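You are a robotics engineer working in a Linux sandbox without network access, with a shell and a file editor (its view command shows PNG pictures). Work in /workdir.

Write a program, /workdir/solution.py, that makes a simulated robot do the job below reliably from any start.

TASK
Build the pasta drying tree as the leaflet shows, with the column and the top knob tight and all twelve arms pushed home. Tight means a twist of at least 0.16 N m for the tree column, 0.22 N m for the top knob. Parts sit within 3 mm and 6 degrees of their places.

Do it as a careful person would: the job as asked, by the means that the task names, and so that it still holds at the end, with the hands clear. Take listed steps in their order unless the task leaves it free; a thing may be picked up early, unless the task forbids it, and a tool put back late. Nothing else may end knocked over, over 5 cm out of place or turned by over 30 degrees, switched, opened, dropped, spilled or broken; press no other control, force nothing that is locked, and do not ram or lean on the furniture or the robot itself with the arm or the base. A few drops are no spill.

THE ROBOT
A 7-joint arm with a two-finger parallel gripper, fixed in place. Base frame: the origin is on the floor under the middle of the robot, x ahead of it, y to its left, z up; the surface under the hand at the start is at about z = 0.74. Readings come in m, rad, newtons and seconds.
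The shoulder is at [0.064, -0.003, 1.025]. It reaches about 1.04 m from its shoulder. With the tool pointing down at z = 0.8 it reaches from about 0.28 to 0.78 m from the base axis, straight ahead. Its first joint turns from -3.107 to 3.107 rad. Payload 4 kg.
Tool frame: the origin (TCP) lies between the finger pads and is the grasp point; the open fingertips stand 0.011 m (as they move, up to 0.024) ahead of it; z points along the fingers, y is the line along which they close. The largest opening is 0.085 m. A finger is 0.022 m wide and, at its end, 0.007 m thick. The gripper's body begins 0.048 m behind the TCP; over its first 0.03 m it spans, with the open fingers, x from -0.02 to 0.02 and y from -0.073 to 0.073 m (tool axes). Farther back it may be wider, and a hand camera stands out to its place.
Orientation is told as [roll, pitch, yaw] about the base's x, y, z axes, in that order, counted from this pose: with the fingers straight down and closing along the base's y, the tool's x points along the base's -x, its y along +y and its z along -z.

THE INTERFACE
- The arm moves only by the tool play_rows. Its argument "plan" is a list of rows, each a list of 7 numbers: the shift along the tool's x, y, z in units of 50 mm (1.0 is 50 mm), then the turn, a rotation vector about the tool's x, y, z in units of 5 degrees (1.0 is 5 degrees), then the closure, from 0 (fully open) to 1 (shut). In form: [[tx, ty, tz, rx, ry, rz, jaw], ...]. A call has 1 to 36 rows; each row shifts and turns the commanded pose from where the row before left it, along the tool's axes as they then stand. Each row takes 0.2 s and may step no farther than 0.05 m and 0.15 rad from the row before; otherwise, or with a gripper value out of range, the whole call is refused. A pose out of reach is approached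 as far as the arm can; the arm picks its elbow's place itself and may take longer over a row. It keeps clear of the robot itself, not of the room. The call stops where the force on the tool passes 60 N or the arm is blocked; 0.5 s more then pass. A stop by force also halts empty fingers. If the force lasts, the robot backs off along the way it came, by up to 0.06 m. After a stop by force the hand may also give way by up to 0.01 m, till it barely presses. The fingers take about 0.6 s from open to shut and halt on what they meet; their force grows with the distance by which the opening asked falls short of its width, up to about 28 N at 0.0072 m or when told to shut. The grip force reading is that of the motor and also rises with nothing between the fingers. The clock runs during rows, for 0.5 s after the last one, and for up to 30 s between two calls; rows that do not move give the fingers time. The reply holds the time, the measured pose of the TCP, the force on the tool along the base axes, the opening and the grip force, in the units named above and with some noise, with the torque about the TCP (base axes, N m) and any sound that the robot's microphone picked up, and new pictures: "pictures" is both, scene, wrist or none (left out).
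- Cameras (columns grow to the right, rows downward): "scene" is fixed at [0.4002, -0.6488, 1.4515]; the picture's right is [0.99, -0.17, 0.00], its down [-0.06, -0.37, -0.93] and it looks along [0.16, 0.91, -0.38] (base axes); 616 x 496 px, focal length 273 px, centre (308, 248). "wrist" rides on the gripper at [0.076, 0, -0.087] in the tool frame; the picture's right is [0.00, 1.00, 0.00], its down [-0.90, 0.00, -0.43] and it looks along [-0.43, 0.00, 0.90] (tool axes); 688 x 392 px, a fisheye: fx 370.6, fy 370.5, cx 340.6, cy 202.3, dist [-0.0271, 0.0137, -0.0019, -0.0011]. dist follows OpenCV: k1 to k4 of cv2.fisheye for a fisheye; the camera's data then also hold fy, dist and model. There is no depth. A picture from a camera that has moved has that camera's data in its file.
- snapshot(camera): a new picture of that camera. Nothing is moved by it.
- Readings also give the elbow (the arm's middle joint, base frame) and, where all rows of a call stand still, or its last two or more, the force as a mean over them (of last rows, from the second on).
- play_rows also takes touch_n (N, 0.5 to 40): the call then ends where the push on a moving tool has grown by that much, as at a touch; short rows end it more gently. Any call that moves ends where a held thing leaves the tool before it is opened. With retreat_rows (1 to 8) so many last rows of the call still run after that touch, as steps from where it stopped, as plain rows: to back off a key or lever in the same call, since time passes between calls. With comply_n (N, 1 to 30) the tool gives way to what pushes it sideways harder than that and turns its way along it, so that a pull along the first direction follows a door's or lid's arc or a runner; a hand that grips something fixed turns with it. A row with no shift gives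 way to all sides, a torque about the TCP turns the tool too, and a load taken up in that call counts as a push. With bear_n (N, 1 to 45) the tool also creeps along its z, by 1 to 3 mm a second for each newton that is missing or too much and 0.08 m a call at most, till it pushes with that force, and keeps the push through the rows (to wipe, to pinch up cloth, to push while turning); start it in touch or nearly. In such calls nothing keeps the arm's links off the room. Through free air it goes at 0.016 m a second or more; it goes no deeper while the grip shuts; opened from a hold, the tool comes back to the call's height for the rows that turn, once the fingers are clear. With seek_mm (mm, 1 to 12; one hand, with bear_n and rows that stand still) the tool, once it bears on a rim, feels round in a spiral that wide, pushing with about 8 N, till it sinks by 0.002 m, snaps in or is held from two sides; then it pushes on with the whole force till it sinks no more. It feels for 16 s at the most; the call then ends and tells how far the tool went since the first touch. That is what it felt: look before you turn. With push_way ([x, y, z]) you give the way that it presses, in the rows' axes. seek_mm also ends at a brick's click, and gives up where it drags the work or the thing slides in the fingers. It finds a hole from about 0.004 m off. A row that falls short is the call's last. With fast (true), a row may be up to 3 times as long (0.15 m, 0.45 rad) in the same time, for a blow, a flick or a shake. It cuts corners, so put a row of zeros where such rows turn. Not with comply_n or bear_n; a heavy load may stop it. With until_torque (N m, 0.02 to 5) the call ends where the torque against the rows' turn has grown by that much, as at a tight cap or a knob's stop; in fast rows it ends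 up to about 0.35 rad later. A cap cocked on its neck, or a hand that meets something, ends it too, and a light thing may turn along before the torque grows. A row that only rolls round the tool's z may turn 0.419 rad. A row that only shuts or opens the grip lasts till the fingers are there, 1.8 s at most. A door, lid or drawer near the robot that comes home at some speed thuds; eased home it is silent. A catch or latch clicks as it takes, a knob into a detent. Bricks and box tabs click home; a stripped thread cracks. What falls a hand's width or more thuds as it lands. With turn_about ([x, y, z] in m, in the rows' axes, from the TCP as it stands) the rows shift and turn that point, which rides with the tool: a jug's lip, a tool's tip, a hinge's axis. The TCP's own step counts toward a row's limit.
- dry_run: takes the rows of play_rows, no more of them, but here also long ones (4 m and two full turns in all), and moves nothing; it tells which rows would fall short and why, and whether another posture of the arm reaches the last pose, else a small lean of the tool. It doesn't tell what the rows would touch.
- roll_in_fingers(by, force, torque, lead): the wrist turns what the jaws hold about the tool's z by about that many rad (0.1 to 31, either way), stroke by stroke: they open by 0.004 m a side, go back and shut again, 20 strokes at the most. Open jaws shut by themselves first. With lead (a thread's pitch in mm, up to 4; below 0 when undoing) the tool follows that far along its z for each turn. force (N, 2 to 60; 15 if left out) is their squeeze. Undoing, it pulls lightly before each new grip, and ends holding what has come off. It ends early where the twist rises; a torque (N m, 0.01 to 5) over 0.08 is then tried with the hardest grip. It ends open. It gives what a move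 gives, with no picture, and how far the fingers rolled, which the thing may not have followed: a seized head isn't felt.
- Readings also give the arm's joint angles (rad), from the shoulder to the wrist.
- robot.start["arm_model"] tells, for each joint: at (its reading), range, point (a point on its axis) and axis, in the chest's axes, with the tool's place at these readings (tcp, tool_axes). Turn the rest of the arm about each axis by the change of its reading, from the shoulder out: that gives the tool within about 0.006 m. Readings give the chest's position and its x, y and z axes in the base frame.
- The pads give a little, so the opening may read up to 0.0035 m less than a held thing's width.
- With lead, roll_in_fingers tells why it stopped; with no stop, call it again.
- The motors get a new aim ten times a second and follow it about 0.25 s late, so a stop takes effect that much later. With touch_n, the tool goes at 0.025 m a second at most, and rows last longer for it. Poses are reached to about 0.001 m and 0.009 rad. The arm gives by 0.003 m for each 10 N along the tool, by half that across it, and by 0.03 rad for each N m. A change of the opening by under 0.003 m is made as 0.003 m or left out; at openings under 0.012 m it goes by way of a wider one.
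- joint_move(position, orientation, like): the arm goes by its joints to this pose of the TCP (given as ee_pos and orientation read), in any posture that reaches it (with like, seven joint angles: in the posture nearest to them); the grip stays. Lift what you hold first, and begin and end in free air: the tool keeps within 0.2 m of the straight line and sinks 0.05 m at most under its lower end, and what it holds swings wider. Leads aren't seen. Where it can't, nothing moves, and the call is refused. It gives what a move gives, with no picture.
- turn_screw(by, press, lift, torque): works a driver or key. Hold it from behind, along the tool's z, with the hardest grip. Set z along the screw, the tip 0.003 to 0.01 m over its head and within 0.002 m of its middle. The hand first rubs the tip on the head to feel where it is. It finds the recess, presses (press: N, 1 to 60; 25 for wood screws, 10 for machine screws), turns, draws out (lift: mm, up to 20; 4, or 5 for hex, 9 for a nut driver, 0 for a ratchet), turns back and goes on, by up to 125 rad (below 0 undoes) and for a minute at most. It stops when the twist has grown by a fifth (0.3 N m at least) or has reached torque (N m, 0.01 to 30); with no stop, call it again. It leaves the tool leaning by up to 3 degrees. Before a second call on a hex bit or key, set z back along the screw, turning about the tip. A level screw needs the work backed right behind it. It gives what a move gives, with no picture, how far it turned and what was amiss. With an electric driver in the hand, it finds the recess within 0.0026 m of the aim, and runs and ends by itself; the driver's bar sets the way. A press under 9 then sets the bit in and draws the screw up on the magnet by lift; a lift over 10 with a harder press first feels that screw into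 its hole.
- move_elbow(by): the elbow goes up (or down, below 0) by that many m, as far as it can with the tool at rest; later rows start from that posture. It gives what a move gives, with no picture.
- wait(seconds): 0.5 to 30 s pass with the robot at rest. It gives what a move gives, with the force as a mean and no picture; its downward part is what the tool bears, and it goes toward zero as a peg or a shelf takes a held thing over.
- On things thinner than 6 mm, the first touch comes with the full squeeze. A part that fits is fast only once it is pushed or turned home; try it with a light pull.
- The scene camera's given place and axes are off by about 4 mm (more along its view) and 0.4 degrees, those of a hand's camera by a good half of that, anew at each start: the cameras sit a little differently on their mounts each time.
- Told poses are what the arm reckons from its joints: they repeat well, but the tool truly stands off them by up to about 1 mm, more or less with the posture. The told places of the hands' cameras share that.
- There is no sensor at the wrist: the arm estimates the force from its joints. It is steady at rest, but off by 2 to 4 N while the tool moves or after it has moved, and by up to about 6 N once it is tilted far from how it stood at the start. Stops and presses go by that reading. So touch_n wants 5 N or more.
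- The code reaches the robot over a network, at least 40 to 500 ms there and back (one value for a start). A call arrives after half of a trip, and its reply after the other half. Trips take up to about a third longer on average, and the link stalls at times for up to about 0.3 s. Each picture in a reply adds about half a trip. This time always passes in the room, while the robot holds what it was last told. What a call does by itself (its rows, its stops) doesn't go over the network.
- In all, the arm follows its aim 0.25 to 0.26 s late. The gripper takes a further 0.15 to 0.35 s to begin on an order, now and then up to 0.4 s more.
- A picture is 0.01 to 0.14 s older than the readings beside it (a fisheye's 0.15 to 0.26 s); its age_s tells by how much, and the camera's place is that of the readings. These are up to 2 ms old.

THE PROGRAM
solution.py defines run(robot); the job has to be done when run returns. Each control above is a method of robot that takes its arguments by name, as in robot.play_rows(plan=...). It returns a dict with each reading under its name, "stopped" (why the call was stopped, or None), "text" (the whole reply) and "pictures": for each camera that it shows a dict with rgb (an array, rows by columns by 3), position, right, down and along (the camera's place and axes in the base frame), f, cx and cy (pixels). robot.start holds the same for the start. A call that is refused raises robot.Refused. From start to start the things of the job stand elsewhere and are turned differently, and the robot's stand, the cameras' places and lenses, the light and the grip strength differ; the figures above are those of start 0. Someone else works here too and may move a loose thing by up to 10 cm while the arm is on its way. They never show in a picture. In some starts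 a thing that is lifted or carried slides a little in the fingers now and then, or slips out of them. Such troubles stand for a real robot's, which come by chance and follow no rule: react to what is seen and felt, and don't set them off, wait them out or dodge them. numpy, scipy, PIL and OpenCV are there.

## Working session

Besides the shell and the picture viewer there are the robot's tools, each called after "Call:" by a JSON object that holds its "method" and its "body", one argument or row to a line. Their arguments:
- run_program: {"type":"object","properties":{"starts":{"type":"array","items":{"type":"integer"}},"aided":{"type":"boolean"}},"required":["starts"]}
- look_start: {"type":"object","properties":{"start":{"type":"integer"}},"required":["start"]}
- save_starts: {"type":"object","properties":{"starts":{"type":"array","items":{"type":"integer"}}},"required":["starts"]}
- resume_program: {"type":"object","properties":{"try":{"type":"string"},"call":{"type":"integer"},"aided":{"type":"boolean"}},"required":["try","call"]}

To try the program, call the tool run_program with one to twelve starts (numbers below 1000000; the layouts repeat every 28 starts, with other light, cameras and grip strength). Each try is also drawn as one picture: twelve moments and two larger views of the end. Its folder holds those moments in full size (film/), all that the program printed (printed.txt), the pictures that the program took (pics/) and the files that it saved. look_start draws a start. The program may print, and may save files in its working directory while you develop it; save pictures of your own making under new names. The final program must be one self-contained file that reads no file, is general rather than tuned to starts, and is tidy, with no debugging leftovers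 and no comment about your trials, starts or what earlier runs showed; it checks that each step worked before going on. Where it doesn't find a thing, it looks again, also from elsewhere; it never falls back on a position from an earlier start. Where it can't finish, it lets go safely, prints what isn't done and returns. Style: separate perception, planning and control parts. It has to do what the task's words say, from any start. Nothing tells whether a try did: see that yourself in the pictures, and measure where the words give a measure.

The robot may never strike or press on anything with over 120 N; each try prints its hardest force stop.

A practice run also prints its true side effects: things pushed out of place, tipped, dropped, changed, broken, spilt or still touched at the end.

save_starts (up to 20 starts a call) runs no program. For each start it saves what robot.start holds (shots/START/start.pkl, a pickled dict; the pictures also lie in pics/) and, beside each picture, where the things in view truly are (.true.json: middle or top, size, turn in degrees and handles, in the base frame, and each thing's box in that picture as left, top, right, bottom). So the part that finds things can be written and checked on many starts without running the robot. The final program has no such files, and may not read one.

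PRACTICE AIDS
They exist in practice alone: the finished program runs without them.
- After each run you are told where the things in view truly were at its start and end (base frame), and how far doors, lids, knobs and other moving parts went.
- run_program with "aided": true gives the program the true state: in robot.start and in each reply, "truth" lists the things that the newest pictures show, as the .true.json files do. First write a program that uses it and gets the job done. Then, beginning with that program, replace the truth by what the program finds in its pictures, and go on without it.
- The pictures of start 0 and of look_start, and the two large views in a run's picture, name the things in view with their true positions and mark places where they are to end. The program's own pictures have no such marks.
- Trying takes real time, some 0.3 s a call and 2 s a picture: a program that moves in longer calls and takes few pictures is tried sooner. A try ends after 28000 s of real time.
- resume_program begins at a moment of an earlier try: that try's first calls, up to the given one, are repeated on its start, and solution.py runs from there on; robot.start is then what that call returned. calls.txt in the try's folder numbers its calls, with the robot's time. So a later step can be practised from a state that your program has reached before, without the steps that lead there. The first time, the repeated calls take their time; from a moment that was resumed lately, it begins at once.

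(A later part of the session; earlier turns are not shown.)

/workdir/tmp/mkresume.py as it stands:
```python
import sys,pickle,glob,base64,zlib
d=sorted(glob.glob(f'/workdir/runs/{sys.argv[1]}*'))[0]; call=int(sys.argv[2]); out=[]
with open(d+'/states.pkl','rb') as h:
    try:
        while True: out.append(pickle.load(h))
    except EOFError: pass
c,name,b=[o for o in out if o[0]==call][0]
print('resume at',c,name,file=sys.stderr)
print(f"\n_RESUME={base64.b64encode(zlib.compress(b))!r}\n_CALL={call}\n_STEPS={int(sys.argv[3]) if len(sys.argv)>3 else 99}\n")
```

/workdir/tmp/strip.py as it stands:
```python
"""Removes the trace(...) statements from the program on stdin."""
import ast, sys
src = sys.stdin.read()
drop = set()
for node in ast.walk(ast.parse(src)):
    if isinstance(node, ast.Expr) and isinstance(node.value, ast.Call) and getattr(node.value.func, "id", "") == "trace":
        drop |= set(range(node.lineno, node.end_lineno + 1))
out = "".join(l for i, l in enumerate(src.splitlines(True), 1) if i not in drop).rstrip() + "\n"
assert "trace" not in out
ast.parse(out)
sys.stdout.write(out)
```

```bash
cd /workdir; ls; cat build.sh; wc -l src/*.py; ls runs | tail -8; df -h . | tail -1
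```

```text
build.sh
exp
pics
runs
shots
solution.py
src
start0
tmp
#!/bin/bash
# usage: build.sh [debug|final|resume RUN CALL [STEPS] [exp.py]|experiment.py]
cd /workdir
case "$1" in
 final) cat src/[0-9]*.py | python3 tmp/strip.py > solution.py;;
 debug|"") cat src/[0-9]*.py exp/trace.py > solution.py;;
 resume) (cat src/[0-9]*.py $5; python3 tmp/mkresume.py $2 $3 $4; cat exp/trace.py) > solution.py;;
 *) cat src/[0-9]*.py "$@" exp/trace.py > solution.py;;
esac
python3 -c "import ast;ast.parse(open('/workdir/solution.py').read())"
(cat src/[0-9]*.py; echo; echo "def trace(*a): print(*[np.round(v,4) if isinstance(v,(float,np.ndarray)) else v for v in a])") > tmp/lib.py
    95 src/00_head.py
   254 src/10_geometry.py
   485 src/20_views.py
   330 src/30_finding.py
   237 src/40_planning.py
   437 src/50_grasps.py
   168 src/60_control.py
   287 src/70_looking.py
   378 src/80_hands.py
   175 src/90_job.py
  2846 total
054_start21
055_start22
055_start23
056_start24
056_start25
057_start25
058_start26
058_start27
/dev/vda        252G  4.0G   78G   5% /
```

```bash
cd /workdir; cat src/00_head.py src/10_geometry.py
```

```text
"""Builds the pasta drying tree of the leaflet.

Order of the leaflet: column on the marble base; three times a hub and a spacer, each hub
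turned 30 degrees further anticlockwise; the top knob; four arms per hub, from the bottom up.

Parts of this file: dimensions, geometry, perception, planning, control, the job.
All lengths are in metres, angles in radians, and places in the robot's base frame.
"""
import contextlib
import copy
import functools
import itertools
from dataclasses import dataclass, field, replace

import cv2
import numpy as np
from scipy import ndimage
from scipy.spatial.transform import Rotation

# ======================================================================================
# Dimensions
# ======================================================================================


@dataclass(frozen=True)
class Kind:
    """A kind of part. All are round about their own z axis, which starts at their foot."""
    name: str
    colour: str
    profile: tuple          # (height, radius) along the outline of the coloured portion
    blocks: tuple           # (from, to, radius) of the cylinders that enclose the whole part
    grip_width: float = 0.0
    reversible: bool = False
    slope: float = 0.0      # how its axis rises when it lies on its side

    @property
    def length(self):
        return self.blocks[-1][1]

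    @property
    def radius(self):
        return max(block[2] for block in self.blocks)


BASE = Kind("base", "white", ((0.021, 0.085), (0.024, 0.082)), ((0, 0.024, 0.085), (0.024, 0.038, 0.005)))
COLUMN = Kind("column", "wood",
              ((0, 0.026), (0.008, 0.026), (0.022, 0.015), (0.108, 0.015), (0.116, 0.02), (0.12, 0.02)),
              ((0, 0.02, 0.026), (0.02, 0.11, 0.015), (0.11, 0.12, 0.02), (0.12, 0.28, 0.004)), 0.030, False, -0.06)
ROD = Kind("rod", "usable", ((0, 0.004), (0.16, 0.004)), ((0, 0.16, 0.004),), 0.008)
HUB = Kind("hub", "brown", ((0, 0.028), (0.028, 0.028)), ((0, 0.028, 0.028),), 0.056, True)
SPACER = Kind("spacer", "wood", ((0, 0.014), (0.02, 0.014)), ((0, 0.02, 0.014),), 0.028, True)
KNOB = Kind("knob", "green",
            ((0, 0.012), (0.008, 0.012), (0.012, 0.0154), (0.018, 0.0175), (0.024, 0.0175), (0.030, 0.0154),
             (0.035, 0.011), (0.039, 0.003)), ((0, 0.039, 0.018),), 0.034)
ARM = Kind("arm", "wood", ((0, 0.0045), (0.0015, 0.006), (0.1585, 0.006), (0.16, 0.0045)),
           ((0, 0.16, 0.006),), 0.012, True)

KIT = {COLUMN: 1, HUB: 3, SPACER: 3, KNOB: 1, ARM: 12}

TABLE_Z = 0.74
BASE_HEIGHT, SHOULDER_HEIGHT = 0.024, 0.12
HOLE_RADIUS, HOLE_BOTTOM = 0.0066, 0.0095
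KNOB_CENTRE, THREAD_PITCH = 0.021, 0.00125
FREE_DROP = 0.0085          # how far the column and the knob go over their screws before the threads meet
PROTRUSION = 0.0022         # how far an arm may be seen to stand out and still count as home
HUB_STAGGER, ARM_DROOP = np.radians(30), np.radians(3.5)
COLUMN_TORQUE, KNOB_TORQUE = 0.16, 0.22
RACK_LENGTH, RACK_WIDTH, RACK_HEIGHT, RACK_FLOOR, RAIL_OFFSET = 0.26, 0.12, 0.022, 0.006, 0.052
LEAFLET_WIDTH, LEAFLET_HEIGHT, LEAFLET_LEAN = 0.42, 0.30, 0.33

MAX_OPENING, PAD_WIDTH, PAD_CENTRE, SET_DOWN_GAP = 0.0853, 0.022, 0.018, 0.005
CAMERA_PLACE = np.array([0.076, 0.0, -0.087])
CAMERA_REACH = np.radians(52.5)     # how far off the tool's z the hand camera sees, past the fingers

UP = np.array([0.0, 0.0, 1.0])
TOOL_DOWN = np.diag([-1.0, 1.0, -1.0])
FELL_SHORT = "it fell short"


class Trouble(Exception):
    """A step did not work; the message says what was seen or felt."""


class NoWay(Trouble):
    """A pose cannot be reached."""


class Lost(Trouble):
    """A thing is not where it was last seen."""


class BadGrip(Trouble):
    """The part in the hand cannot be fitted as it is held."""


# ======================================================================================
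# Geometry
# ======================================================================================

def unit(v):
    v = np.asarray(v, float)
    return v / np.maximum(np.linalg.norm(v, axis=-1, keepdims=True), 1e-12)


def dot(a, b):
    return np.sum(a * b, axis=-1)


def ramp(x, low, high):
    """0 up to low and 1 from high on; high may be the smaller one."""
    return np.clip((x - low) / (high - low), 0, 1)


def wrap(angle, period=2 * np.pi):
    return (np.asarray(angle) + period / 2) % period - period / 2


def heading(angle):
    """Level unit vector(s) at this angle from the x axis."""
    angle = np.asarray(angle, float)
    return np.stack([np.cos(angle), np.sin(angle), np.zeros_like(angle)], -1)


def bearing(v):
    return np.arctan2(v[..., 1], v[..., 0])


def at_height(point, z):
    return np.array([point[0], point[1], z], float)


def level_distance(a, b):
    return np.hypot(a[..., 0] - b[..., 0], a[..., 1] - b[..., 1])


def about(axis, angle):
    """Rotation matrix, or stack of them, about the coordinate axis 0, 1 or 2."""
    angle = np.asarray(angle, float)
    i, j = (axis + 1) % 3, (axis + 2) % 3
    m = np.zeros(angle.shape + (3, 3))
    m[..., axis, axis] = 1.0
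    m[..., i, i] = m[..., j, j] = np.cos(angle)
    m[..., j, i] = np.sin(angle)
    m[..., i, j] = -np.sin(angle)
    return m


def turn_matrix(rotvec):
    return Rotation.from_rotvec(rotvec).as_matrix()


def turn_vector(matrix):
    return Rotation.from_matrix(matrix).as_rotvec()


def axes_along(direction):
    """Axes whose z is this direction and whose y is level."""
    return about(2, bearing(direction)) @ about(1, np.arccos(np.clip(unit(direction)[2], -1, 1)))


def tool_axes(camera_side, lean=0.0):
    """Axes of the downward tool with the hand camera towards the bearing camera_side.

    A positive lean moves the wrist to the camera's side.
    """
    return about(2, camera_side) @ about(1, lean) @ about(0, np.pi)


@dataclass
class Pose:
    """A place and axes (columns); both may be stacks."""
    p: np.ndarray
    R: np.ndarray

    def __matmul__(self, other):
        return Pose(self.p + (self.R @ other.p[..., None])[..., 0], self.R @ other.R)

    def __getitem__(self, index):
        return Pose(self.p[index], self.R[index])

    def inverse(self):
        back = np.swapaxes(self.R, -1, -2)
        return Pose(-(back @ self.p[..., None])[..., 0], back)

    @property
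    def axis(self):
        return self.R[..., 2]

    def world(self, local):
        return self.p + np.asarray(local) @ self.R.T

    def local(self, point):
        return (np.asarray(point) - self.p) @ self.R

    def shifted(self, by):
        return Pose(self.p + by, self.R)

    def advanced(self, distance):
        """Shifted along its own z."""
        return self.shifted(distance * self.axis)

    def turned(self, centre, rotvec):
        m = turn_matrix(rotvec)
        return Pose(centre + m @ (self.p - centre), m @ self.R)

    def towards(self, other, fraction):
        step = turn_vector(other.R @ self.R.T)
        return Pose(self.p + fraction * (other.p - self.p), turn_matrix(fraction * step) @ self.R)

    def gap(self, other):
        return (float(np.linalg.norm(other.p - self.p)),
                float(np.linalg.norm(turn_vector(other.R @ self.R.T))))


def upright(place, yaw=0.0):
    return Pose(np.asarray(place, float), about(2, yaw))


def spin(angle):
    """The pure turn(s) about z."""
    return Pose(np.zeros(np.shape(angle) + (3,)), about(2, angle))


def stack(poses):
    return Pose(np.array([s.p for s in poses]), np.array([s.R for s in poses]))


def holding(local, point, R):
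    """The pose with axes R that brings its point local to point."""
    return Pose(np.asarray(point) - R @ np.asarray(local), R)


def cylinder_distance(local, low, high, radius):
    radial = np.hypot(local[..., 0], local[..., 1]) - radius
    axial = np.abs(local[..., 2] - (low + high) / 2) - (high - low) / 2
    return np.hypot(np.maximum(radial, 0), np.maximum(axial, 0)) + np.minimum(np.maximum(radial, axial), 0)


@dataclass(eq=False)
class Part:
    """A part with the pose of its foot; support is the share of its outline that was seen."""
    kind: Kind
    pose: Pose
    support: float = 0.0

    @property
    def middle(self):
        return self.pose.advanced(self.kind.length / 2).p

    @property
    def standing(self):
        return self.pose.axis[2] > 0.9

    @property
    def plumb(self):
        return self.pose.axis[2] > 0.9999

    def reversed(self):
        return self.pose @ Pose(self.kind.length * UP, about(0, np.pi))

    def core(self):
        """Points along the axis of the coloured portion."""
        return self.pose.world(np.outer(np.linspace(0.1, 0.9, 7) * self.kind.profile[-1][0], UP))

    def distance(self, pts):
        local = self.pose.local(pts)
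        return np.min([cylinder_distance(local, *block) for block in self.kind.blocks], axis=0)

    def hulls(self):
        """Sets of points whose convex hulls enclose the part."""
        round_ = heading(np.linspace(0, 2 * np.pi, 12, endpoint=False))
        return [self.pose.world(np.vstack([(radius + 0.003) * round_ + z * UP for z in np.linspace(low, high, 4)]))
                for low, high, radius in self.kind.blocks]

    def spheres(self):
        """Rows of (x, y, z, radius) that enclose the part."""
        rows = []
        for low, high, radius in self.kind.blocks:
            inset = min(radius, high - low) / 2
            heights = np.linspace(low + inset, high - inset, int((high - low) / max(radius, 0.008) / 1.5) + 1)
            rows += [(*self.pose.advanced(z).p, radius) for z in heights]
        return np.array(rows)


def lying(kind, ground, yaw):
    """A part on its side, with the middle of its coloured portion over this point of the ground."""
    heights, radii = np.array(kind.profile).T
    centre = heights[-1] / 2
    rise = np.max(radii * np.cos(kind.slope) - (heights - centre) * np.sin(kind.slope))
    return Part(kind, holding(centre * UP, ground + rise * UP, axes_along(heading(yaw) + np.tan(kind.slope) * UP)))


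def stacked(parts):
    """One part with the outline of these parts, which stand one on the other."""
    foot = parts[0].pose.p
    profile = [(z + part.pose.p[2] - foot[2], radius) for part in parts for z, radius in part.kind.profile]
    profile = tuple((z + 1e-5 * i, radius) for i, (z, radius) in enumerate(profile))
    return Part(Kind("tree", "timber", profile, ((0, profile[-1][0], HUB.radius),)), upright(foot))


def stack_height(level):
    """The height of the foot of a hub; for level 3 that of the knob."""
    return TABLE_Z + BASE_HEIGHT + SHOULDER_HEIGHT + level * (HUB.length + SPACER.length)


def hole_poses(hub_pose):
    """The poses of level arms that are fully in the four holes of a hub."""
    ways = heading(bearing(hub_pose.R[:, 0]) + np.arange(4) * np.pi / 2)
    return [Pose(hub_pose.advanced(HUB.length / 2).p + HOLE_BOTTOM * way, axes_along(way)) for way in ways]


def hanging(hole, swing=0.0):
    """An arm in the hole with this pose; it droops in its socket, and may be swung aside."""
    mouth = hole.advanced(HUB.radius - HOLE_BOTTOM).p
    return Part(ARM, hole.turned(mouth, ARM_DROOP * np.cross(UP, hole.axis) + swing * UP))


@dataclass(eq=False)
class Box:
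    pose: Pose
    half: np.ndarray

    def distance(self, pts):
        d = np.abs(self.pose.local(pts)) - self.half
        return np.linalg.norm(np.maximum(d, 0), axis=-1) + np.minimum(d.max(-1), 0)

    def hulls(self):
        return [self.pose.world(self.half * list(itertools.product(np.linspace(-1, 1, 5), repeat=3)))]

    def covers(self, pts, margin=0.0):
        """Whether the points lie over or under this upright box, widened by the margin."""
        return np.all(np.abs(self.pose.local(pts)[..., :2]) < self.half[:2] + margin, axis=-1)


@dataclass(eq=False)
class Wall:
    """Everything behind a plane."""
    point: np.ndarray
    normal: np.ndarray

    def distance(self, pts):
        return (pts - self.point) @ self.normal


def fingertip_reach(opening):
    """How far the fingertips stand ahead of the TCP; the fingers swing on 57.5 mm links."""
    return float(np.sqrt(0.0575 ** 2 - (opening / 2 - 0.0057) ** 2)) - 0.033
```

```bash
cd /workdir; cat src/60_control.py src/90_job.py
```

```text
# ======================================================================================
# Control: rows for the arm and the fingers
# ======================================================================================

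class Arm:
    """Turns poses and paths into rows, and keeps the latest readings and what is in the hand."""

    SHIFT_UNIT, TURN_UNIT, MAX_ROWS = 0.05, np.radians(5), 36

    def __init__(self, robot):
        self.robot = robot
        self.kin = Kinematics(robot.start)
        self.closure, self.held = 0.0, None
        self.read(robot.start)
        self.aim = self.pose

    def read(self, reply):
        self.reply = reply
        self.pose = Pose(np.array(reply["ee_pos"]),
                         Rotation.from_euler("xyz", reply["orientation"]).as_matrix() @ TOOL_DOWN)
        self.opening = reply["width"]
        self.force = np.array(reply.get("mean force", reply["force"]))

    def call(self, control, **arguments):
        try:
            self.read(getattr(self.robot, control)(**arguments))
        except self.robot.Refused as refusal:
            raise Trouble(f"the robot refused {control}: {refusal}") from refusal
        return self.reply["stopped"]

    def posture(self):
        """The elbow-up posture for the present pose, on the winding that the wrist really has."""
        q = self.kin.inverse(self.pose)
        roll = self.reply["joint angles"][6]
        q[5] = roll + wrap(q[5] - roll)
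        return q

    def load(self):
        return self.held.part(self.pose)

    def spheres(self, opening=None):
        """Spheres round the hand, opened to this width if that is wider, and round what it holds."""
        hand = hand_spheres(max(self.opening, opening or 0.0))
        return np.vstack([hand, self.held.spheres()]) if self.held else hand

    def grips(self, kind):
        """Whether the fingers are as far apart as a part of this kind is wide."""
        return -0.005 < self.opening - kind.grip_width < 0.0022

    def play(self, poses, **options):
        """Steps the commanded pose through the poses; returns why it stopped early, or None."""
        poses = self.line(self.aim, poses[0], 0.049, 0.148) + poses[1:]
        for first in range(0, len(poses), self.MAX_ROWS):
            aims = [self.aim, *poses[first:first + self.MAX_ROWS]]
            rows = [np.r_[one.local(other.p) / self.SHIFT_UNIT, turn_vector(one.R.T @ other.R) / self.TURN_UNIT,
                          self.closure].tolist() for one, other in itertools.pairwise(aims)]
            stop = self.call("play_rows", plan=rows, **options)
            shift, turn = aims[-1].gap(self.pose)
            stop = stop or (FELL_SHORT if shift > 0.015 or turn > 0.05 else None)
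            self.aim = self.pose if stop else aims[-1]
            if self.held and (self.opening < 0.004 or "left the tool" in (stop or "")):
                kind, self.held = self.held.kind, None
                raise Lost(f"the {kind.name} has left the fingers")
            if stop:
                return stop
        return None

    def line(self, start, goal, step=0.04, turn=0.13):
        """Poses along the straight line, at most one step apart."""
        shift, angle = start.gap(goal)
        count = int(max(1, np.ceil(shift / step), np.ceil(angle / turn)))
        return [start.towards(goal, (i + 1) / count) for i in range(count)]

    def push(self, goal, step=0.003, **options):
        """Goes straight towards a goal at which something may be in the way."""
        return self.play(self.line(self.aim, goal, step) + [goal], **options)

    def move(self, goal, step=0.02):
        """Goes straight to a goal through free air."""
        if stop := self.play(self.line(self.aim, goal, step) + [goal]):
            raise Trouble(f"a straight move was stopped: {stop}")
        self.settle()

    def settle(self):
        """In free air, takes the measured pose as a hint of where the commanded one really is."""
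        self.aim = self.aim.towards(self.pose, 0.6)

    def travel(self, goal, obstacles, opening=None):
        """Goes to the goal round the obstacles.

        Empty fingers take on the opening on the way, or at the goal if the start is too narrow for that.
        """
        q_goal, opening = self.kin.inverse(goal), None if self.held else opening
        if self.kin.margin(q_goal) < -0.06:
            raise NoWay("a pose is out of reach")
        narrow = self.kin.gaps(self.posture()[None], self.spheres(opening), obstacles)[0] < 0.002
        spheres = self.spheres(None if narrow else opening)
        for _ in range(3):
            self.keep_elbow_up()
            legs = RoadMap(self.kin, self.posture(), q_goal, spheres, obstacles).legs()
            if legs is None:
                raise NoWay("there is no clear path to a pose")
            if opening and not narrow:
                self.closure = self.closure_for(opening)
            stop = self.follow(self.paced(legs, goal), obstacles)
            if stop not in (None, FELL_SHORT):
                raise Lost(f"something is in the robot's way ({stop})")
            if self.pose.gap(goal)[0] < 0.008 and stop is None:
                break
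        else:
            raise NoWay("the arm fell short of a pose")
        if opening and narrow:
            trace("   opens late")
            self.grip(opening)

    def follow(self, poses, obstacles):
        """Plays a path; where the arm's links pass near something, in short stretches with the elbow kept up."""
        postures = self.kin.inverse(stack(poses))
        tight = self.kin.link_clearance(postures, obstacles).min() < 0.045
        for stretch in np.array_split(np.arange(len(poses)), -(-len(poses) // 7) if tight else 1):
            if stop := self.play([poses[i] for i in stretch]):
                return stop
            self.settle()
            self.keep_elbow_up(self.kin.ELBOW_PLAY if tight else 0.08)
        return None

    def paced(self, legs, goal):
        """Row poses along dense legs, with a rest at each corner and at half speed where the elbow passes the mast."""
        poses = []
        for leg in legs:
            shifts = np.linalg.norm(np.diff(leg.p, axis=0), axis=1) / 0.04
            turns = np.linalg.norm(turn_vector(leg.R[1:] @ np.swapaxes(leg.R[:-1], 1, 2)), axis=1) / 0.13
            by_mast = self.kin.swing(self.kin.inverse(leg[1:])) > 0.1
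            effort = np.r_[0, np.cumsum(np.maximum(shifts, turns) * (1 + by_mast))]
            for mark in np.linspace(0, effort[-1], int(np.ceil(effort[-1])) + 1)[1:]:
                index = np.interp(mark, effort, np.arange(len(effort)))
                low = min(int(index), len(effort) - 2)
                pose = leg[low].towards(leg[low + 1], index - low)
                poses += self.line(poses[-1] if poses else self.aim, pose, 0.049, 0.148)
            poses += poses[-1:]
        return poses[:-1] + self.line(poses[-1] if poses else self.aim, goal) + [goal]

    def keep_elbow_up(self, slack=0.08):
        """Paths are planned for the elbow at its highest, but it drifts aside as the arm moves."""
        if np.linalg.norm(self.kin.forward(self.posture())[0] - self.reply["elbow"]) > slack:
            self.call("move_elbow", by=0.3)
            self.settle()

    @staticmethod
    def closure_for(opening):
        return float(np.clip(1 - opening / MAX_OPENING, 0, 1))

    def grip(self, opening):
        self.closure = self.closure_for(opening)
        self.play([self.aim])

    def roll(self, angle, pitch):
        """Rolls what is between the fingers clockwise down a thread; returns how far, and whether it stopped."""
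        stop = self.call("roll_in_fingers", by=angle, force=20, torque=0.1, lead=1000 * pitch)
        self.aim, self.closure = self.pose, self.closure_for(self.opening)
        return self.reply["fingers rolled"], bool(stop)

    def picture(self):
        """A picture of the hand camera, taken once the arm is at rest."""
        self.play([self.aim], pictures="wrist")
        return self.reply["pictures"]["wrist"]


# ======================================================================================
# The job
# ======================================================================================

class Job:
    """The steps of the leaflet. Each can be begun again after trouble."""

    LEVELS = ("bottom", "middle", "top")
    ATTEMPTS, YAW_TOLERANCE, TORQUE_MARGIN = 10, np.radians(3), 1.35

    def __init__(self, robot):
        self.arm = Arm(robot)
        self.scene = Scene(self.arm.kin.shoulder)
        self.planner = GraspPlanner(self.arm.kin, self.scene)
        self.eyes = Eyes(self.arm, self.scene, self.planner)
        self.hands = Hands(self.arm, self.eyes)
        self.left = list(self.steps())

    def steps(self):
        yield "looking over the table", self.eyes.survey
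        yield "setting the column on its stud", self.set_column
        yield "screwing the column tight", self.screw_column
        for level, name in enumerate(self.LEVELS):
            yield f"fitting the {name} hub", functools.partial(self.fit_hub, level)
            yield f"fitting the {name} spacer", functools.partial(self.fit_spacer, level)
        yield "staggering the hubs", self.stagger_hubs
        yield "setting the knob on the rod", self.set_knob
        yield "screwing the knob tight", self.screw_knob
        yield "making room at the arms", self.free_arms
        for (level, name), count in itertools.product(enumerate(self.LEVELS), range(1, 5)):
            yield f"fitting arm {count} of the {name} hub", functools.partial(self.fit_arms, level, count)
        yield "checking that all arms are home", self.check_arms

    def work(self):
        """Does the steps in their order, up to one that keeps failing."""
        while self.left and self.persist(*self.left[0]):
            del self.left[0]

    def persist(self, name, step):
        trace("STEP", name)
        trouble = None
        for attempt in range(self.ATTEMPTS):
            try:
                if trouble and self.scene.base:
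                    self.recover(trouble, thorough=attempt > 1 and attempt % 2 == 0)
                step()
                return True
            except Trouble as error:
                trouble = error
            except (ValueError, IndexError) as error:
                trouble = Lost(f"the pictures gave too little to compute with ({error})")
            print(f"Trouble while {name}: {trouble}.")
            trace("TROUBLE", trouble)
        return False

    def recover(self, trouble, thorough):
        """Looks over the table again if something is not in its place, and gives up a bad grip."""
        if thorough or isinstance(trouble, Lost):
            self.eyes.take_stock(self.eyes.sweep())
        if self.arm.held and (thorough or isinstance(trouble, BadGrip)):
            self.hands.put_aside()

    def stand_clear(self):
        """Puts down what is still held and takes the hand up and away from the tree."""
        arm = self.arm
        with contextlib.suppress(Trouble):
            if arm.held:
                self.hands.put_aside()
        with contextlib.suppress(Trouble):
            if self.scene.base and arm.pose.p[2] < stack_height(3) + 0.07:
                self.eyes.look_down_on(self.scene.on_axis(stack_height(3)), wrap(arm.posture()[5]), 0.25)

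    def rod(self):
        return Part(ROD, upright(self.scene.on_axis(stack_height(0))))

    def set_column(self):
        if not self.scene.built(COLUMN):
            self.hands.mount(COLUMN, self.scene.base, TABLE_Z + BASE.length - FREE_DROP)
        self.eyes.confirm(self.scene.built(COLUMN)[0])

    def screw_column(self):
        holds = [grasp(COLUMN, lean, -0.009, 0.07) for lean in (0.85, 0.7, 1.1)]
        self.screw_tight(self.scene.built(COLUMN)[0], TABLE_Z + BASE_HEIGHT, COLUMN_TORQUE + 0.06,
                         grasp(ROD, 0.0, 0.0, COLUMN.length - 0.035), ROD, holds, 0.9)

    def screw_tight(self, part, seat, torque, top_hold, top, holds, stroke):
        """Spins a part down by its top, which is of the kind top, and tightens it with one of the holds."""
        for _ in range(4):
            turns_left = (part.pose.p[2] - seat) / THREAD_PITCH
            self.hands.spin_down(part, top_hold, top, 2 * np.pi * turns_left + 8)
            part.pose = upright(self.scene.on_axis(seat))
            if self.hands.tighten(part, holds, self.TORQUE_MARGIN * torque, stroke):
                self.eyes.check_tree()
                return
        raise Trouble(f"the {part.kind.name} does not get tight")

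    def fit_hub(self, level):
        hubs = self.scene.built(HUB)
        if len(hubs) == level:
            yaw = bearing(hubs[-1].pose.R[:, 0]) + HUB_STAGGER if hubs else self.planner.first_hub_yaw()
            self.hands.mount(HUB, self.rod(), stack_height(level), yaw)
        hub = self.scene.built(HUB)[level]
        self.eyes.confirm(hub)
        if (turn := self.eyes.hole_turn(hub, [self.eyes.latest])) is not None:
            self.eyes.turn_hubs({hub: turn})

    def fit_spacer(self, level):
        if len(self.scene.built(SPACER)) == level:
            self.hands.mount(SPACER, self.rod(), stack_height(level) + HUB.length)
        self.eyes.confirm(self.scene.built(SPACER)[level])

    def stagger_hubs(self):
        """Turns the upper hubs until each stands 30 degrees on from the one below."""
        hubs = self.scene.built(HUB)
        for _ in range(6):
            if not self.eyes.check_tree():
                raise Trouble("the holes of a hub are not seen")
            yaws = np.array([bearing(hub.pose.R[:, 0]) for hub in hubs])
            errors = wrap(yaws - yaws[0] - HUB_STAGGER * np.arange(3), np.pi / 2)
            if np.ptp(errors) < self.YAW_TOLERANCE:
                return
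            wrong = 1 if abs(errors[1]) > self.YAW_TOLERANCE / 2 else 2
            self.hands.turn_hub(hubs[wrong], -errors[wrong])
        raise Trouble("the hubs do not stay staggered")

    def set_knob(self):
        if not self.scene.built(KNOB):
            self.hands.mount(KNOB, self.rod(), stack_height(0) + ROD.length - FREE_DROP)
        self.eyes.confirm(self.scene.built(KNOB)[0])

    def screw_knob(self):
        hold = grasp(KNOB, 0.0, 0.0, KNOB_CENTRE - 0.012)
        self.screw_tight(self.scene.built(KNOB)[0], stack_height(3), KNOB_TORQUE, hold, KNOB, [hold], 1.4)

    def free_arms(self):
        """Pushes out the arms that lie cornered, while the tree is still slim; what fails is left for later."""
        for _ in range(3):
            cornered = [arm for arm in self.scene.of_kind(ARM) if self.planner.cornered(arm)]
            if not cornered:
                break
            try:
                self.hands.shove(max(cornered, key=self.scene.trust))
            except Trouble as trouble:
                print(f"Trouble while making room at an arm: {trouble}.")
                trace("TROUBLE", trouble)
                self.eyes.take_stock(self.eyes.sweep())

    def fit_arms(self, level, count):
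        hub = self.scene.built(HUB)[level]
        while len(self.scene.arms_of(hub)) < count:
            self.hands.plug_in(hub)
            for _ in range(2):
                if standing_out := self.scene.standing_out(2 * PROTRUSION):
                    self.hands.push_home(standing_out[0])

    def check_arms(self):
        """Looks at all arms; fits those that are missing and pushes home those that stand out."""
        for _ in range(KIT[ARM]):
            self.eyes.inspect_arms()
            if standing_out := self.scene.standing_out(PROTRUSION):
                self.hands.push_home(standing_out[0])
            elif len(self.scene.built(ARM)) == KIT[ARM]:
                return
            for level in range(3):
                self.fit_arms(level, 4)
        raise Trouble("not all arms stay home")


def run(robot):
    job = Job(robot)
    try:
        job.work()
    finally:
        job.stand_clear()
        print("Not done: " + "; ".join(name for name, _ in job.left) + "." if job.left else "The tree is built.")
```

```bash
cd /workdir; cat src/80_hands.py
```

```text
# ======================================================================================
# Control: handling the parts
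# ======================================================================================

class Hands:
    """Picks parts up, fits them and lets them go."""

    def __init__(self, arm, eyes):
        self.arm, self.eyes, self.scene, self.planner = arm, eyes, eyes.scene, eyes.planner

    def go(self, pose, opening=None):
        self.arm.travel(pose, self.scene.obstacles(), opening)

    # ---- taking and leaving

    def fetch(self, kind, targets):
        """Sees to it that a part of this kind is held with a grasp that suits one of the targets."""
        arm, planner = self.arm, self.planner
        if arm.held and arm.held.kind is kind and planner.placings(arm.held, targets, arm.posture()):
            return
        if arm.held:
            self.put_aside()
        placing = planner.placing_table(kind, targets)
        if placing.max() <= 0:
            raise NoWay(f"the place of the {kind.name} cannot be reached")
        for _ in range(4):
            if self.pick_up(kind, placing):
                return
            if self.pick_up(kind, planner.placing_table(kind, planner.free_places(kind, arm.pose.p)[::4])):
                self.put_aside()
            elif parts := self.scene.of_kind(kind):
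                self.shove(max(parts, key=self.scene.trust))
            else:
                break
        raise Lost(f"no {kind.name} is seen where it can be picked up")

    def pick_up(self, kind, placing):
        """Picks up a part with a grasp that suits placing; returns whether there was room to take one."""
        arm, planner = self.arm, self.planner
        for _ in range(4):
            if not (pick := planner.next_pick(kind, placing, arm.posture())):
                break
            trace("pick", kind.name, pick.score, "lean", np.arccos(-pick.grasp.axis[2]), pick.grasp.p * 1e3)
            views = self.examine(pick)
            part = self.eyes.refit(pick.part, views)
            as_thought = abs(part.pose.axis @ pick.part.pose.axis) > 0.95
            if as_thought and (pick := planner.best_pick(part, placing, arm.posture())):
                trace("   anew", pick.score, pick.opening * 1e3, "lean", np.arccos(-pick.grasp.axis[2]), pick.grasp.p * 1e3)
                if kind is HUB:
                    pick = pick.spun(self.eyes.hole_turn(Part(HUB, pick.frame), views) or 0.0)
                self.lift(pick)
                return True
        return False

    def examine(self, pick):
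        """Close views of the part to be picked; the last one is from the start of the pick."""
        kind, views = pick.part.kind, []
        start = pick.tool.advanced(-self.planner.BACK_OFF)
        if not pick.part.plumb:
            options = list(itertools.product((-0.09, 0.09, -0.06, 0.06, 0.0), (0.02, 0.07, 0.14)))
            poses = [start.shifted(aside * start.R[:, 1] + rise * UP) for aside, rise in options]
            costs = [3 * rise - 6 * abs(aside) for aside, rise in options]
            views.append(self.eyes.look_from(poses, costs, pick.opening))
        elif kind is HUB and unit(start.world(CAMERA_PLACE) - pick.part.middle)[2] > 0.75:
            views.append(self.eyes.look_at(pick.part.middle, bearing(start.R[:, 0]), 0.9, 0.18))
        self.go(start, pick.opening)
        return views + [self.eyes.look()]

    def lift(self, pick):
        part, start = pick.part, pick.tool.advanced(-self.planner.BACK_OFF)
        if np.any(np.array([*self.arm.pose.gap(start), abs(self.arm.opening - pick.opening)]) > (0.02, 0.12, 0.005)):
            self.go(start, pick.opening)
        try:
            self.take_hold(part.kind, pick.frame, pick.grasp)
        except Lost:
            self.scene.misses.append(part.middle)
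            raise
        self.scene.loose.remove(part)
        self.arm.move(self.arm.aim.shifted(self.planner.LIFT * UP), step=0.012)

    def shove(self, part):
        """Pushes a part that cannot be picked up towards where it can, and looks where it has gone."""
        arm, eyes = self.arm, self.eyes
        part = eyes.refit(part, eyes.look_across(part))
        push, (above, *path) = ShovePlanner(self.planner, part).plan()
        trace("shove", part.middle * 1e3, path[0].p * 1e3, push.length * push.way * 1e3, push.turn, path[0].R.T.ravel())
        arm.grip(0)
        self.go(above)
        for pose in path:
            if arm.push(pose, step=0.004, touch_n=7):
                break
        trace("shoved", (arm.pose.p - path[-1].p) * 1e3, arm.force)
        arm.move(arm.pose.shifted(-0.004 * push.way))
        arm.move(arm.aim.shifted(above.p - path[0].p))
        eyes.take_stock(eyes.look_across(push.outcome(part)) + eyes.sweep())

    def approach(self, pose):
        """Brings the open fingers round a part, the last stretch ready to stop at a touch."""
        self.arm.move(pose.advanced(-0.03))
        if self.arm.push(pose, step=0.005, touch_n=9) and self.arm.pose.gap(pose)[0] > 0.003:
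            self.arm.move(pose.advanced(-0.05))
            raise Lost("the fingers met something on their way to a part")

    def close_on(self, kind):
        self.arm.grip(0)
        if not self.arm.grips(kind):
            width = self.arm.opening
            self.let_go(kind)
            raise Lost(f"the fingers closed to {1000 * width:.0f} mm and not on the {kind.name}")

    def take_hold(self, kind, frame, hold):
        """Grasps a part with this pose, so that it can be carried."""
        self.approach(frame @ hold)
        self.close_on(kind)
        error = (frame @ hold).inverse() @ self.arm.pose
        self.arm.held = Held(kind, hold @ Pose(error.p * (1, 0, 1), about(1, turn_vector(error.R)[1])))

    def let_go(self, kind):
        """Opens the fingers and draws them back."""
        self.arm.held = None
        self.arm.grip(open_width(kind))
        self.arm.move(self.arm.aim.advanced(-self.planner.RETREAT), step=0.012)

    def bring(self, targets):
        """Carries the held part to the way in of one of the targets; returns the part's pose at that target."""
        held = self.arm.held
        for target, frame in self.planner.placings(held, targets, self.arm.posture())[:6]:
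            with contextlib.suppress(NoWay):
                self.go((frame @ held.grasp).shifted(target.way_out))
                return frame
        raise BadGrip(f"the {held.kind.name} cannot be brought to its place as it is held")

    def put_aside(self):
        """Sets the held part down on a free spot of the table; on its side if it cannot be stood up as it is held."""
        arm, held = self.arm, self.arm.held
        try:
            frame = self.bring(self.planner.free_places(held.kind, arm.pose.p))
        except BadGrip:
            frame = self.bring(self.planner.free_places(held.kind, arm.pose.p, on_side=True))
        arm.move((frame @ held.grasp).shifted(0.03 * UP), step=0.012)
        arm.push((frame @ held.grasp).shifted(-(SET_DOWN_GAP + 0.003) * UP), step=0.004, touch_n=6)
        arm.push(arm.pose.shifted(0.002 * UP))
        self.scene.loose.append(Part(held.kind, frame.shifted(-SET_DOWN_GAP * UP), 1.0))
        self.let_go(held.kind)

    # ---- the parts on the axis of the tree

    def foot_height(self):
        return self.arm.load().pose.p[2]

    def hover(self, target, post, in_doubt):
        """Brings the held part over the post, which has to be seen there; returns the part's pose at the target."""
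        def centred(pose):
            return Pose(self.scene.on_axis(pose.p[2]), pose.R)

        frame = self.bring([replace(target, pose=centred(target.pose))])
        if self.eyes.sight_post(replace(post, pose=centred(post.pose)), in_doubt):
            frame = self.bring([replace(target, pose=centred(target.pose))])
        return centred(frame)

    def find_post(self, frame, top, tries):
        """Lowers the held part until the post with this top is in its bore.

        Returns the tool's pose for the part at the frame, or None if the bore was not found.
        The knob has to sink the furthest, because the rim of its bore also lets it sink when it is held askew.
        """
        arm, inside = self.arm, top - frame.p[2]
        enough = 0.75 * inside if arm.held.kind is KNOB else min(0.009, inside / 2)
        across = unit(at_height(arm.pose.R[:, 1], 0))
        for offset in search_offsets(0.0018 * np.cross(UP, across), 0.0018 * across, tries):
            seated = (frame @ arm.held.grasp).shifted(offset)
            above = seated.shifted((inside + 0.005) * UP)
            arm.move(above)
            arm.push(above.shifted(-min(0.02, inside + 0.0115) * UP), step=0.003, touch_n=6)
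            trace("peck", offset * 1e3, (self.foot_height() - top) * 1e3, arm.force)
            if self.foot_height() < top - enough:
                return seated
            if self.foot_height() > top + 0.003:
                break
            arm.move(above)
        arm.move(above.shifted(0.02 * UP))
        return None

    def lower(self, seated, rest):
        """Lowers the held part along its post until something bears it at about this height."""
        for _ in range(3):
            self.arm.push(seated.shifted(-0.007 * UP), step=0.005, touch_n=8)
            if self.foot_height() < rest + 0.006:
                break

    def mount(self, kind, post, rest, yaw=0.0):
        """Fetches a part and leaves it on the post, with its foot at the height rest."""
        arm, top = self.arm, post.pose.p[2] + post.kind.length
        clear = top + (0.045 if kind is COLUMN else 0.025)
        target = Target(upright(self.scene.on_axis(rest), yaw), (clear - rest) * UP, kind is HUB)
        self.fetch(kind, [target])
        frame = target.pose
        try:
            for in_doubt, tries in ((False, 5), (True, 25)):
                frame = self.hover(target, post, in_doubt)
                if seated := self.find_post(frame, top, tries):
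                    break
            else:
                raise BadGrip(f"the {kind.name} does not go on its post")
            if top - rest > FREE_DROP + 0.001:
                self.lower(seated, rest)
            trace("rest", (self.foot_height() - rest) * 1e3, arm.force)
            if self.foot_height() < rest - 0.0045:
                arm.move(arm.pose.shifted((clear - self.foot_height()) * UP))
                raise Lost(f"there is nothing under the {kind.name}")
            arm.push(arm.pose.shifted(0.0012 * UP))
        except Lost:
            if arm.held or level_distance(arm.pose.p, frame.p) > 0.05:
                raise
        self.scene.mounted.append(Part(kind, frame))
        self.let_go(kind)

    def reach_round(self, part, holds, turn):
        """Brings the open fingers round a mounted part for turning it; earlier holds are preferred."""
        frame, hold = self.planner.mounted_grip(
            part, stack(holds), 0.1 * np.arange(len(holds)), self.arm.posture(), turn)
        self.go((frame @ hold).advanced(-self.planner.RETREAT), max(open_width(part.kind), 0.04))
        self.approach(frame @ hold)
        return frame, hold

    def turn_hub(self, hub, turn):
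        """Turns a hub that sits on the rod."""
        holds = [grasp(HUB, lean, -0.005, level, high)
                 for lean, level in ((1.4, 0.013), (1.2, 0.01), (1.0, 0.007), (0.8, 0.004)) for high in (False, True)]
        frame, hold = self.reach_round(hub, holds, turn)
        self.close_on(HUB)
        self.arm.play([frame @ spin(angle) @ hold for angle in np.linspace(0, turn, int(abs(turn) / 0.06) + 2)[1:]])
        hub.pose = hub.pose @ spin(turn)
        self.let_go(HUB)

    def spin_down(self, part, hold, kind, most):
        """Rolls a part down its thread by something of this kind at its top, until the twist rises or by most."""
        self.reach_round(part, [hold], -1.5)
        rolled, stopped = 0.0, False
        while rolled < most - 2 and not stopped:
            self.arm.keep_elbow_up(0.05)
            angle, stopped = self.arm.roll(min(most - rolled, 12.0), THREAD_PITCH)
            trace("rolled", angle, stopped, self.arm.pose.p)
            rolled += max(angle, 1.0)
        self.let_go(kind)

    def tighten(self, part, holds, torque, stroke):
        """Turns a part slowly, grip after grip; returns whether twice in a row a short turn met the torque."""
        arm, firm = self.arm, 0
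        frame, hold = self.reach_round(part, holds, -stroke)
        twist = [frame @ spin(-angle) @ hold for angle in np.arange(0.04, stroke, 0.04)]
        for count in itertools.count():
            self.close_on(part.kind)
            stop = arm.play(twist, until_torque=torque)
            turned = -turn_vector(arm.pose.R @ (frame @ hold).R.T)[2]
            trace("tighten", turned, stop, arm.reply["ft_torque"], arm.force)
            met = bool(stop) and stop != FELL_SHORT
            firm = firm + 1 if met and turned < 0.35 else 0
            if firm == 2 or count >= (9 if met else 3):
                self.let_go(part.kind)
                return firm == 2
            arm.grip(open_width(part.kind))
            arm.play([frame @ spin(-angle) @ hold for angle in np.linspace(turned, 0, int(abs(turned) / 0.1) + 2)[1:]])

    # ---- the arms

    def plug_in(self, hub):
        """Fetches an arm and pushes it home in a free hole of the hub."""
        arm, scene = self.arm, self.scene
        targets = [hole_target(hole) for hole in scene.free_holes(hub)]
        self.fetch(ARM, targets)
        self.eyes.look()
        self.eyes.check_held()
        options = self.planner.placings(arm.held, targets, arm.posture())
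        if not options:
            raise BadGrip("the arm cannot be brought to a hole as it is held")
        hole = self.eyes.measure_hole(hub, options[0][0].pose.axis)
        frame = self.bring([hole_target(hole)])
        with contextlib.suppress(Lost):
            if not Insertion(arm, frame).from_outside():
                raise Trouble("the arm does not go into its hole")
        self.release_in(hole)

    def release_in(self, hole):
        """Lets an arm go in a hole and looks whether it is home; if in doubt, also from above."""
        scene = self.scene
        scene.mounted.append(hanging(hole))
        self.let_go(ARM)
        seen = self.eyes.hanging_in(hole, [self.eyes.look()])
        if seen and seen.support > 0.45 and scene.protrusion(seen) < 2 * PROTRUSION:
            scene.mounted[-1] = seen
        else:
            self.eyes.inspect_arms()
            if not any(part.distance(hole.advanced(0.04).p) < 0.004 for part in scene.built(ARM)):
                raise Lost("the arm is not in its hole")

    def push_home(self, part):
        """Takes hold of an arm that stands out of its hole and pushes it to the bottom."""
        holes = [hole for hub in self.scene.built(HUB) for hole in hole_poses(hub.pose)]
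        hole = min(holes, key=lambda hole: part.distance(hole.advanced(0.03).p))
        part.support = 0.0
        frame, hold = self.planner.mounted_grip(part, *grasp_choices(ARM), self.arm.posture())
        self.go((frame @ hold).advanced(-self.planner.RETREAT), open_width(ARM))
        self.take_hold(ARM, frame, hold)
        out = max(self.scene.protrusion(part), 0.0)
        self.scene.mounted.remove(part)
        with contextlib.suppress(Lost):
            Insertion(self.arm, frame.advanced(-out)).from_inside()
        self.release_in(hole)


class Insertion:
    """Pushes the held arm into a hole by feel; frame is its pose at the bottom. Depths count from there outwards.

    Resistance is the force reading plus a share for how far the tool lags behind its aim, which is less noisy.
    """

    OUTSIDE, ENTERED, NEARLY, PRESSED, FORCED = 0.025, 0.014, 0.0025, -0.0025, -0.0065
    STIFFNESS, TOUCH, BOTTOM = 1500.0, 3.9, 4.8

    def __init__(self, arm, frame):
        self.arm, self.way, self.home = arm, frame.axis, frame @ arm.held.grasp
        self.tare()

    def tare(self):
        self.free_force, self.free_lag = self.arm.force, self.arm.pose.p - self.arm.aim.p

    @property
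    def depth(self):
        return (self.arm.pose.p - self.free_lag - self.home.p) @ self.way

    def press(self, depth, step=0.002):
        """Aims the tip at this depth; returns the resistance."""
        self.arm.push(self.home.shifted(depth * self.way), step)
        force = self.arm.force - self.free_force
        trace("   press", depth * 1e3, "at", self.depth * 1e3, "F",
              np.array([force @ self.way, force @ np.cross(UP, self.way), force[2]]))
        return force @ self.way + self.STIFFNESS * (self.depth - depth)

    def give_way(self):
        """Follows the sideways force, which would wedge the arm in the hole."""
        force = self.arm.force - self.free_force
        aside = force - (force @ self.way) * self.way
        self.home = self.home.shifted(0.0004 * max(np.linalg.norm(aside) - 1.5, 0) * unit(aside))

    def ease_off(self):
        """Takes the push off: a tree that is let go while it is tipped flings the arm out."""
        for _ in range(5):
            if self.press(self.depth - 0.0005) < self.TOUCH:
                break

    def from_outside(self):
        """Feels for the hole and pushes on to its bottom; returns whether it got there, else it draws out."""
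        first = self.home
        for offset in search_offsets(0.0018 * UP, 0.0018 * np.cross(UP, self.way), 13):
            self.home = first.shifted(offset)
            self.press(self.OUTSIDE, 0.006)
            self.tare()
            trace("probe", offset * 1e3)
            if self.press(self.ENTERED) < self.TOUCH and self.from_inside():
                return True
            self.press(self.OUTSIDE, 0.005)
        self.press(0.035, 0.006)
        return False

    def from_inside(self):
        """Pushes on until something resists; returns whether that was at the depth of the bottom."""
        for depth in np.arange(self.NEARLY, max(self.depth - 0.002, 2 * self.NEARLY), 0.006)[::-1]:
            self.give_way()
            if (nearly := self.press(depth, 0.004)) > self.TOUCH:
                self.ease_off()
                return False
        self.give_way()
        felt = any(self.press(depth) - nearly > self.BOTTOM for depth in (self.PRESSED, self.FORCED))
        self.ease_off()
        return felt
```

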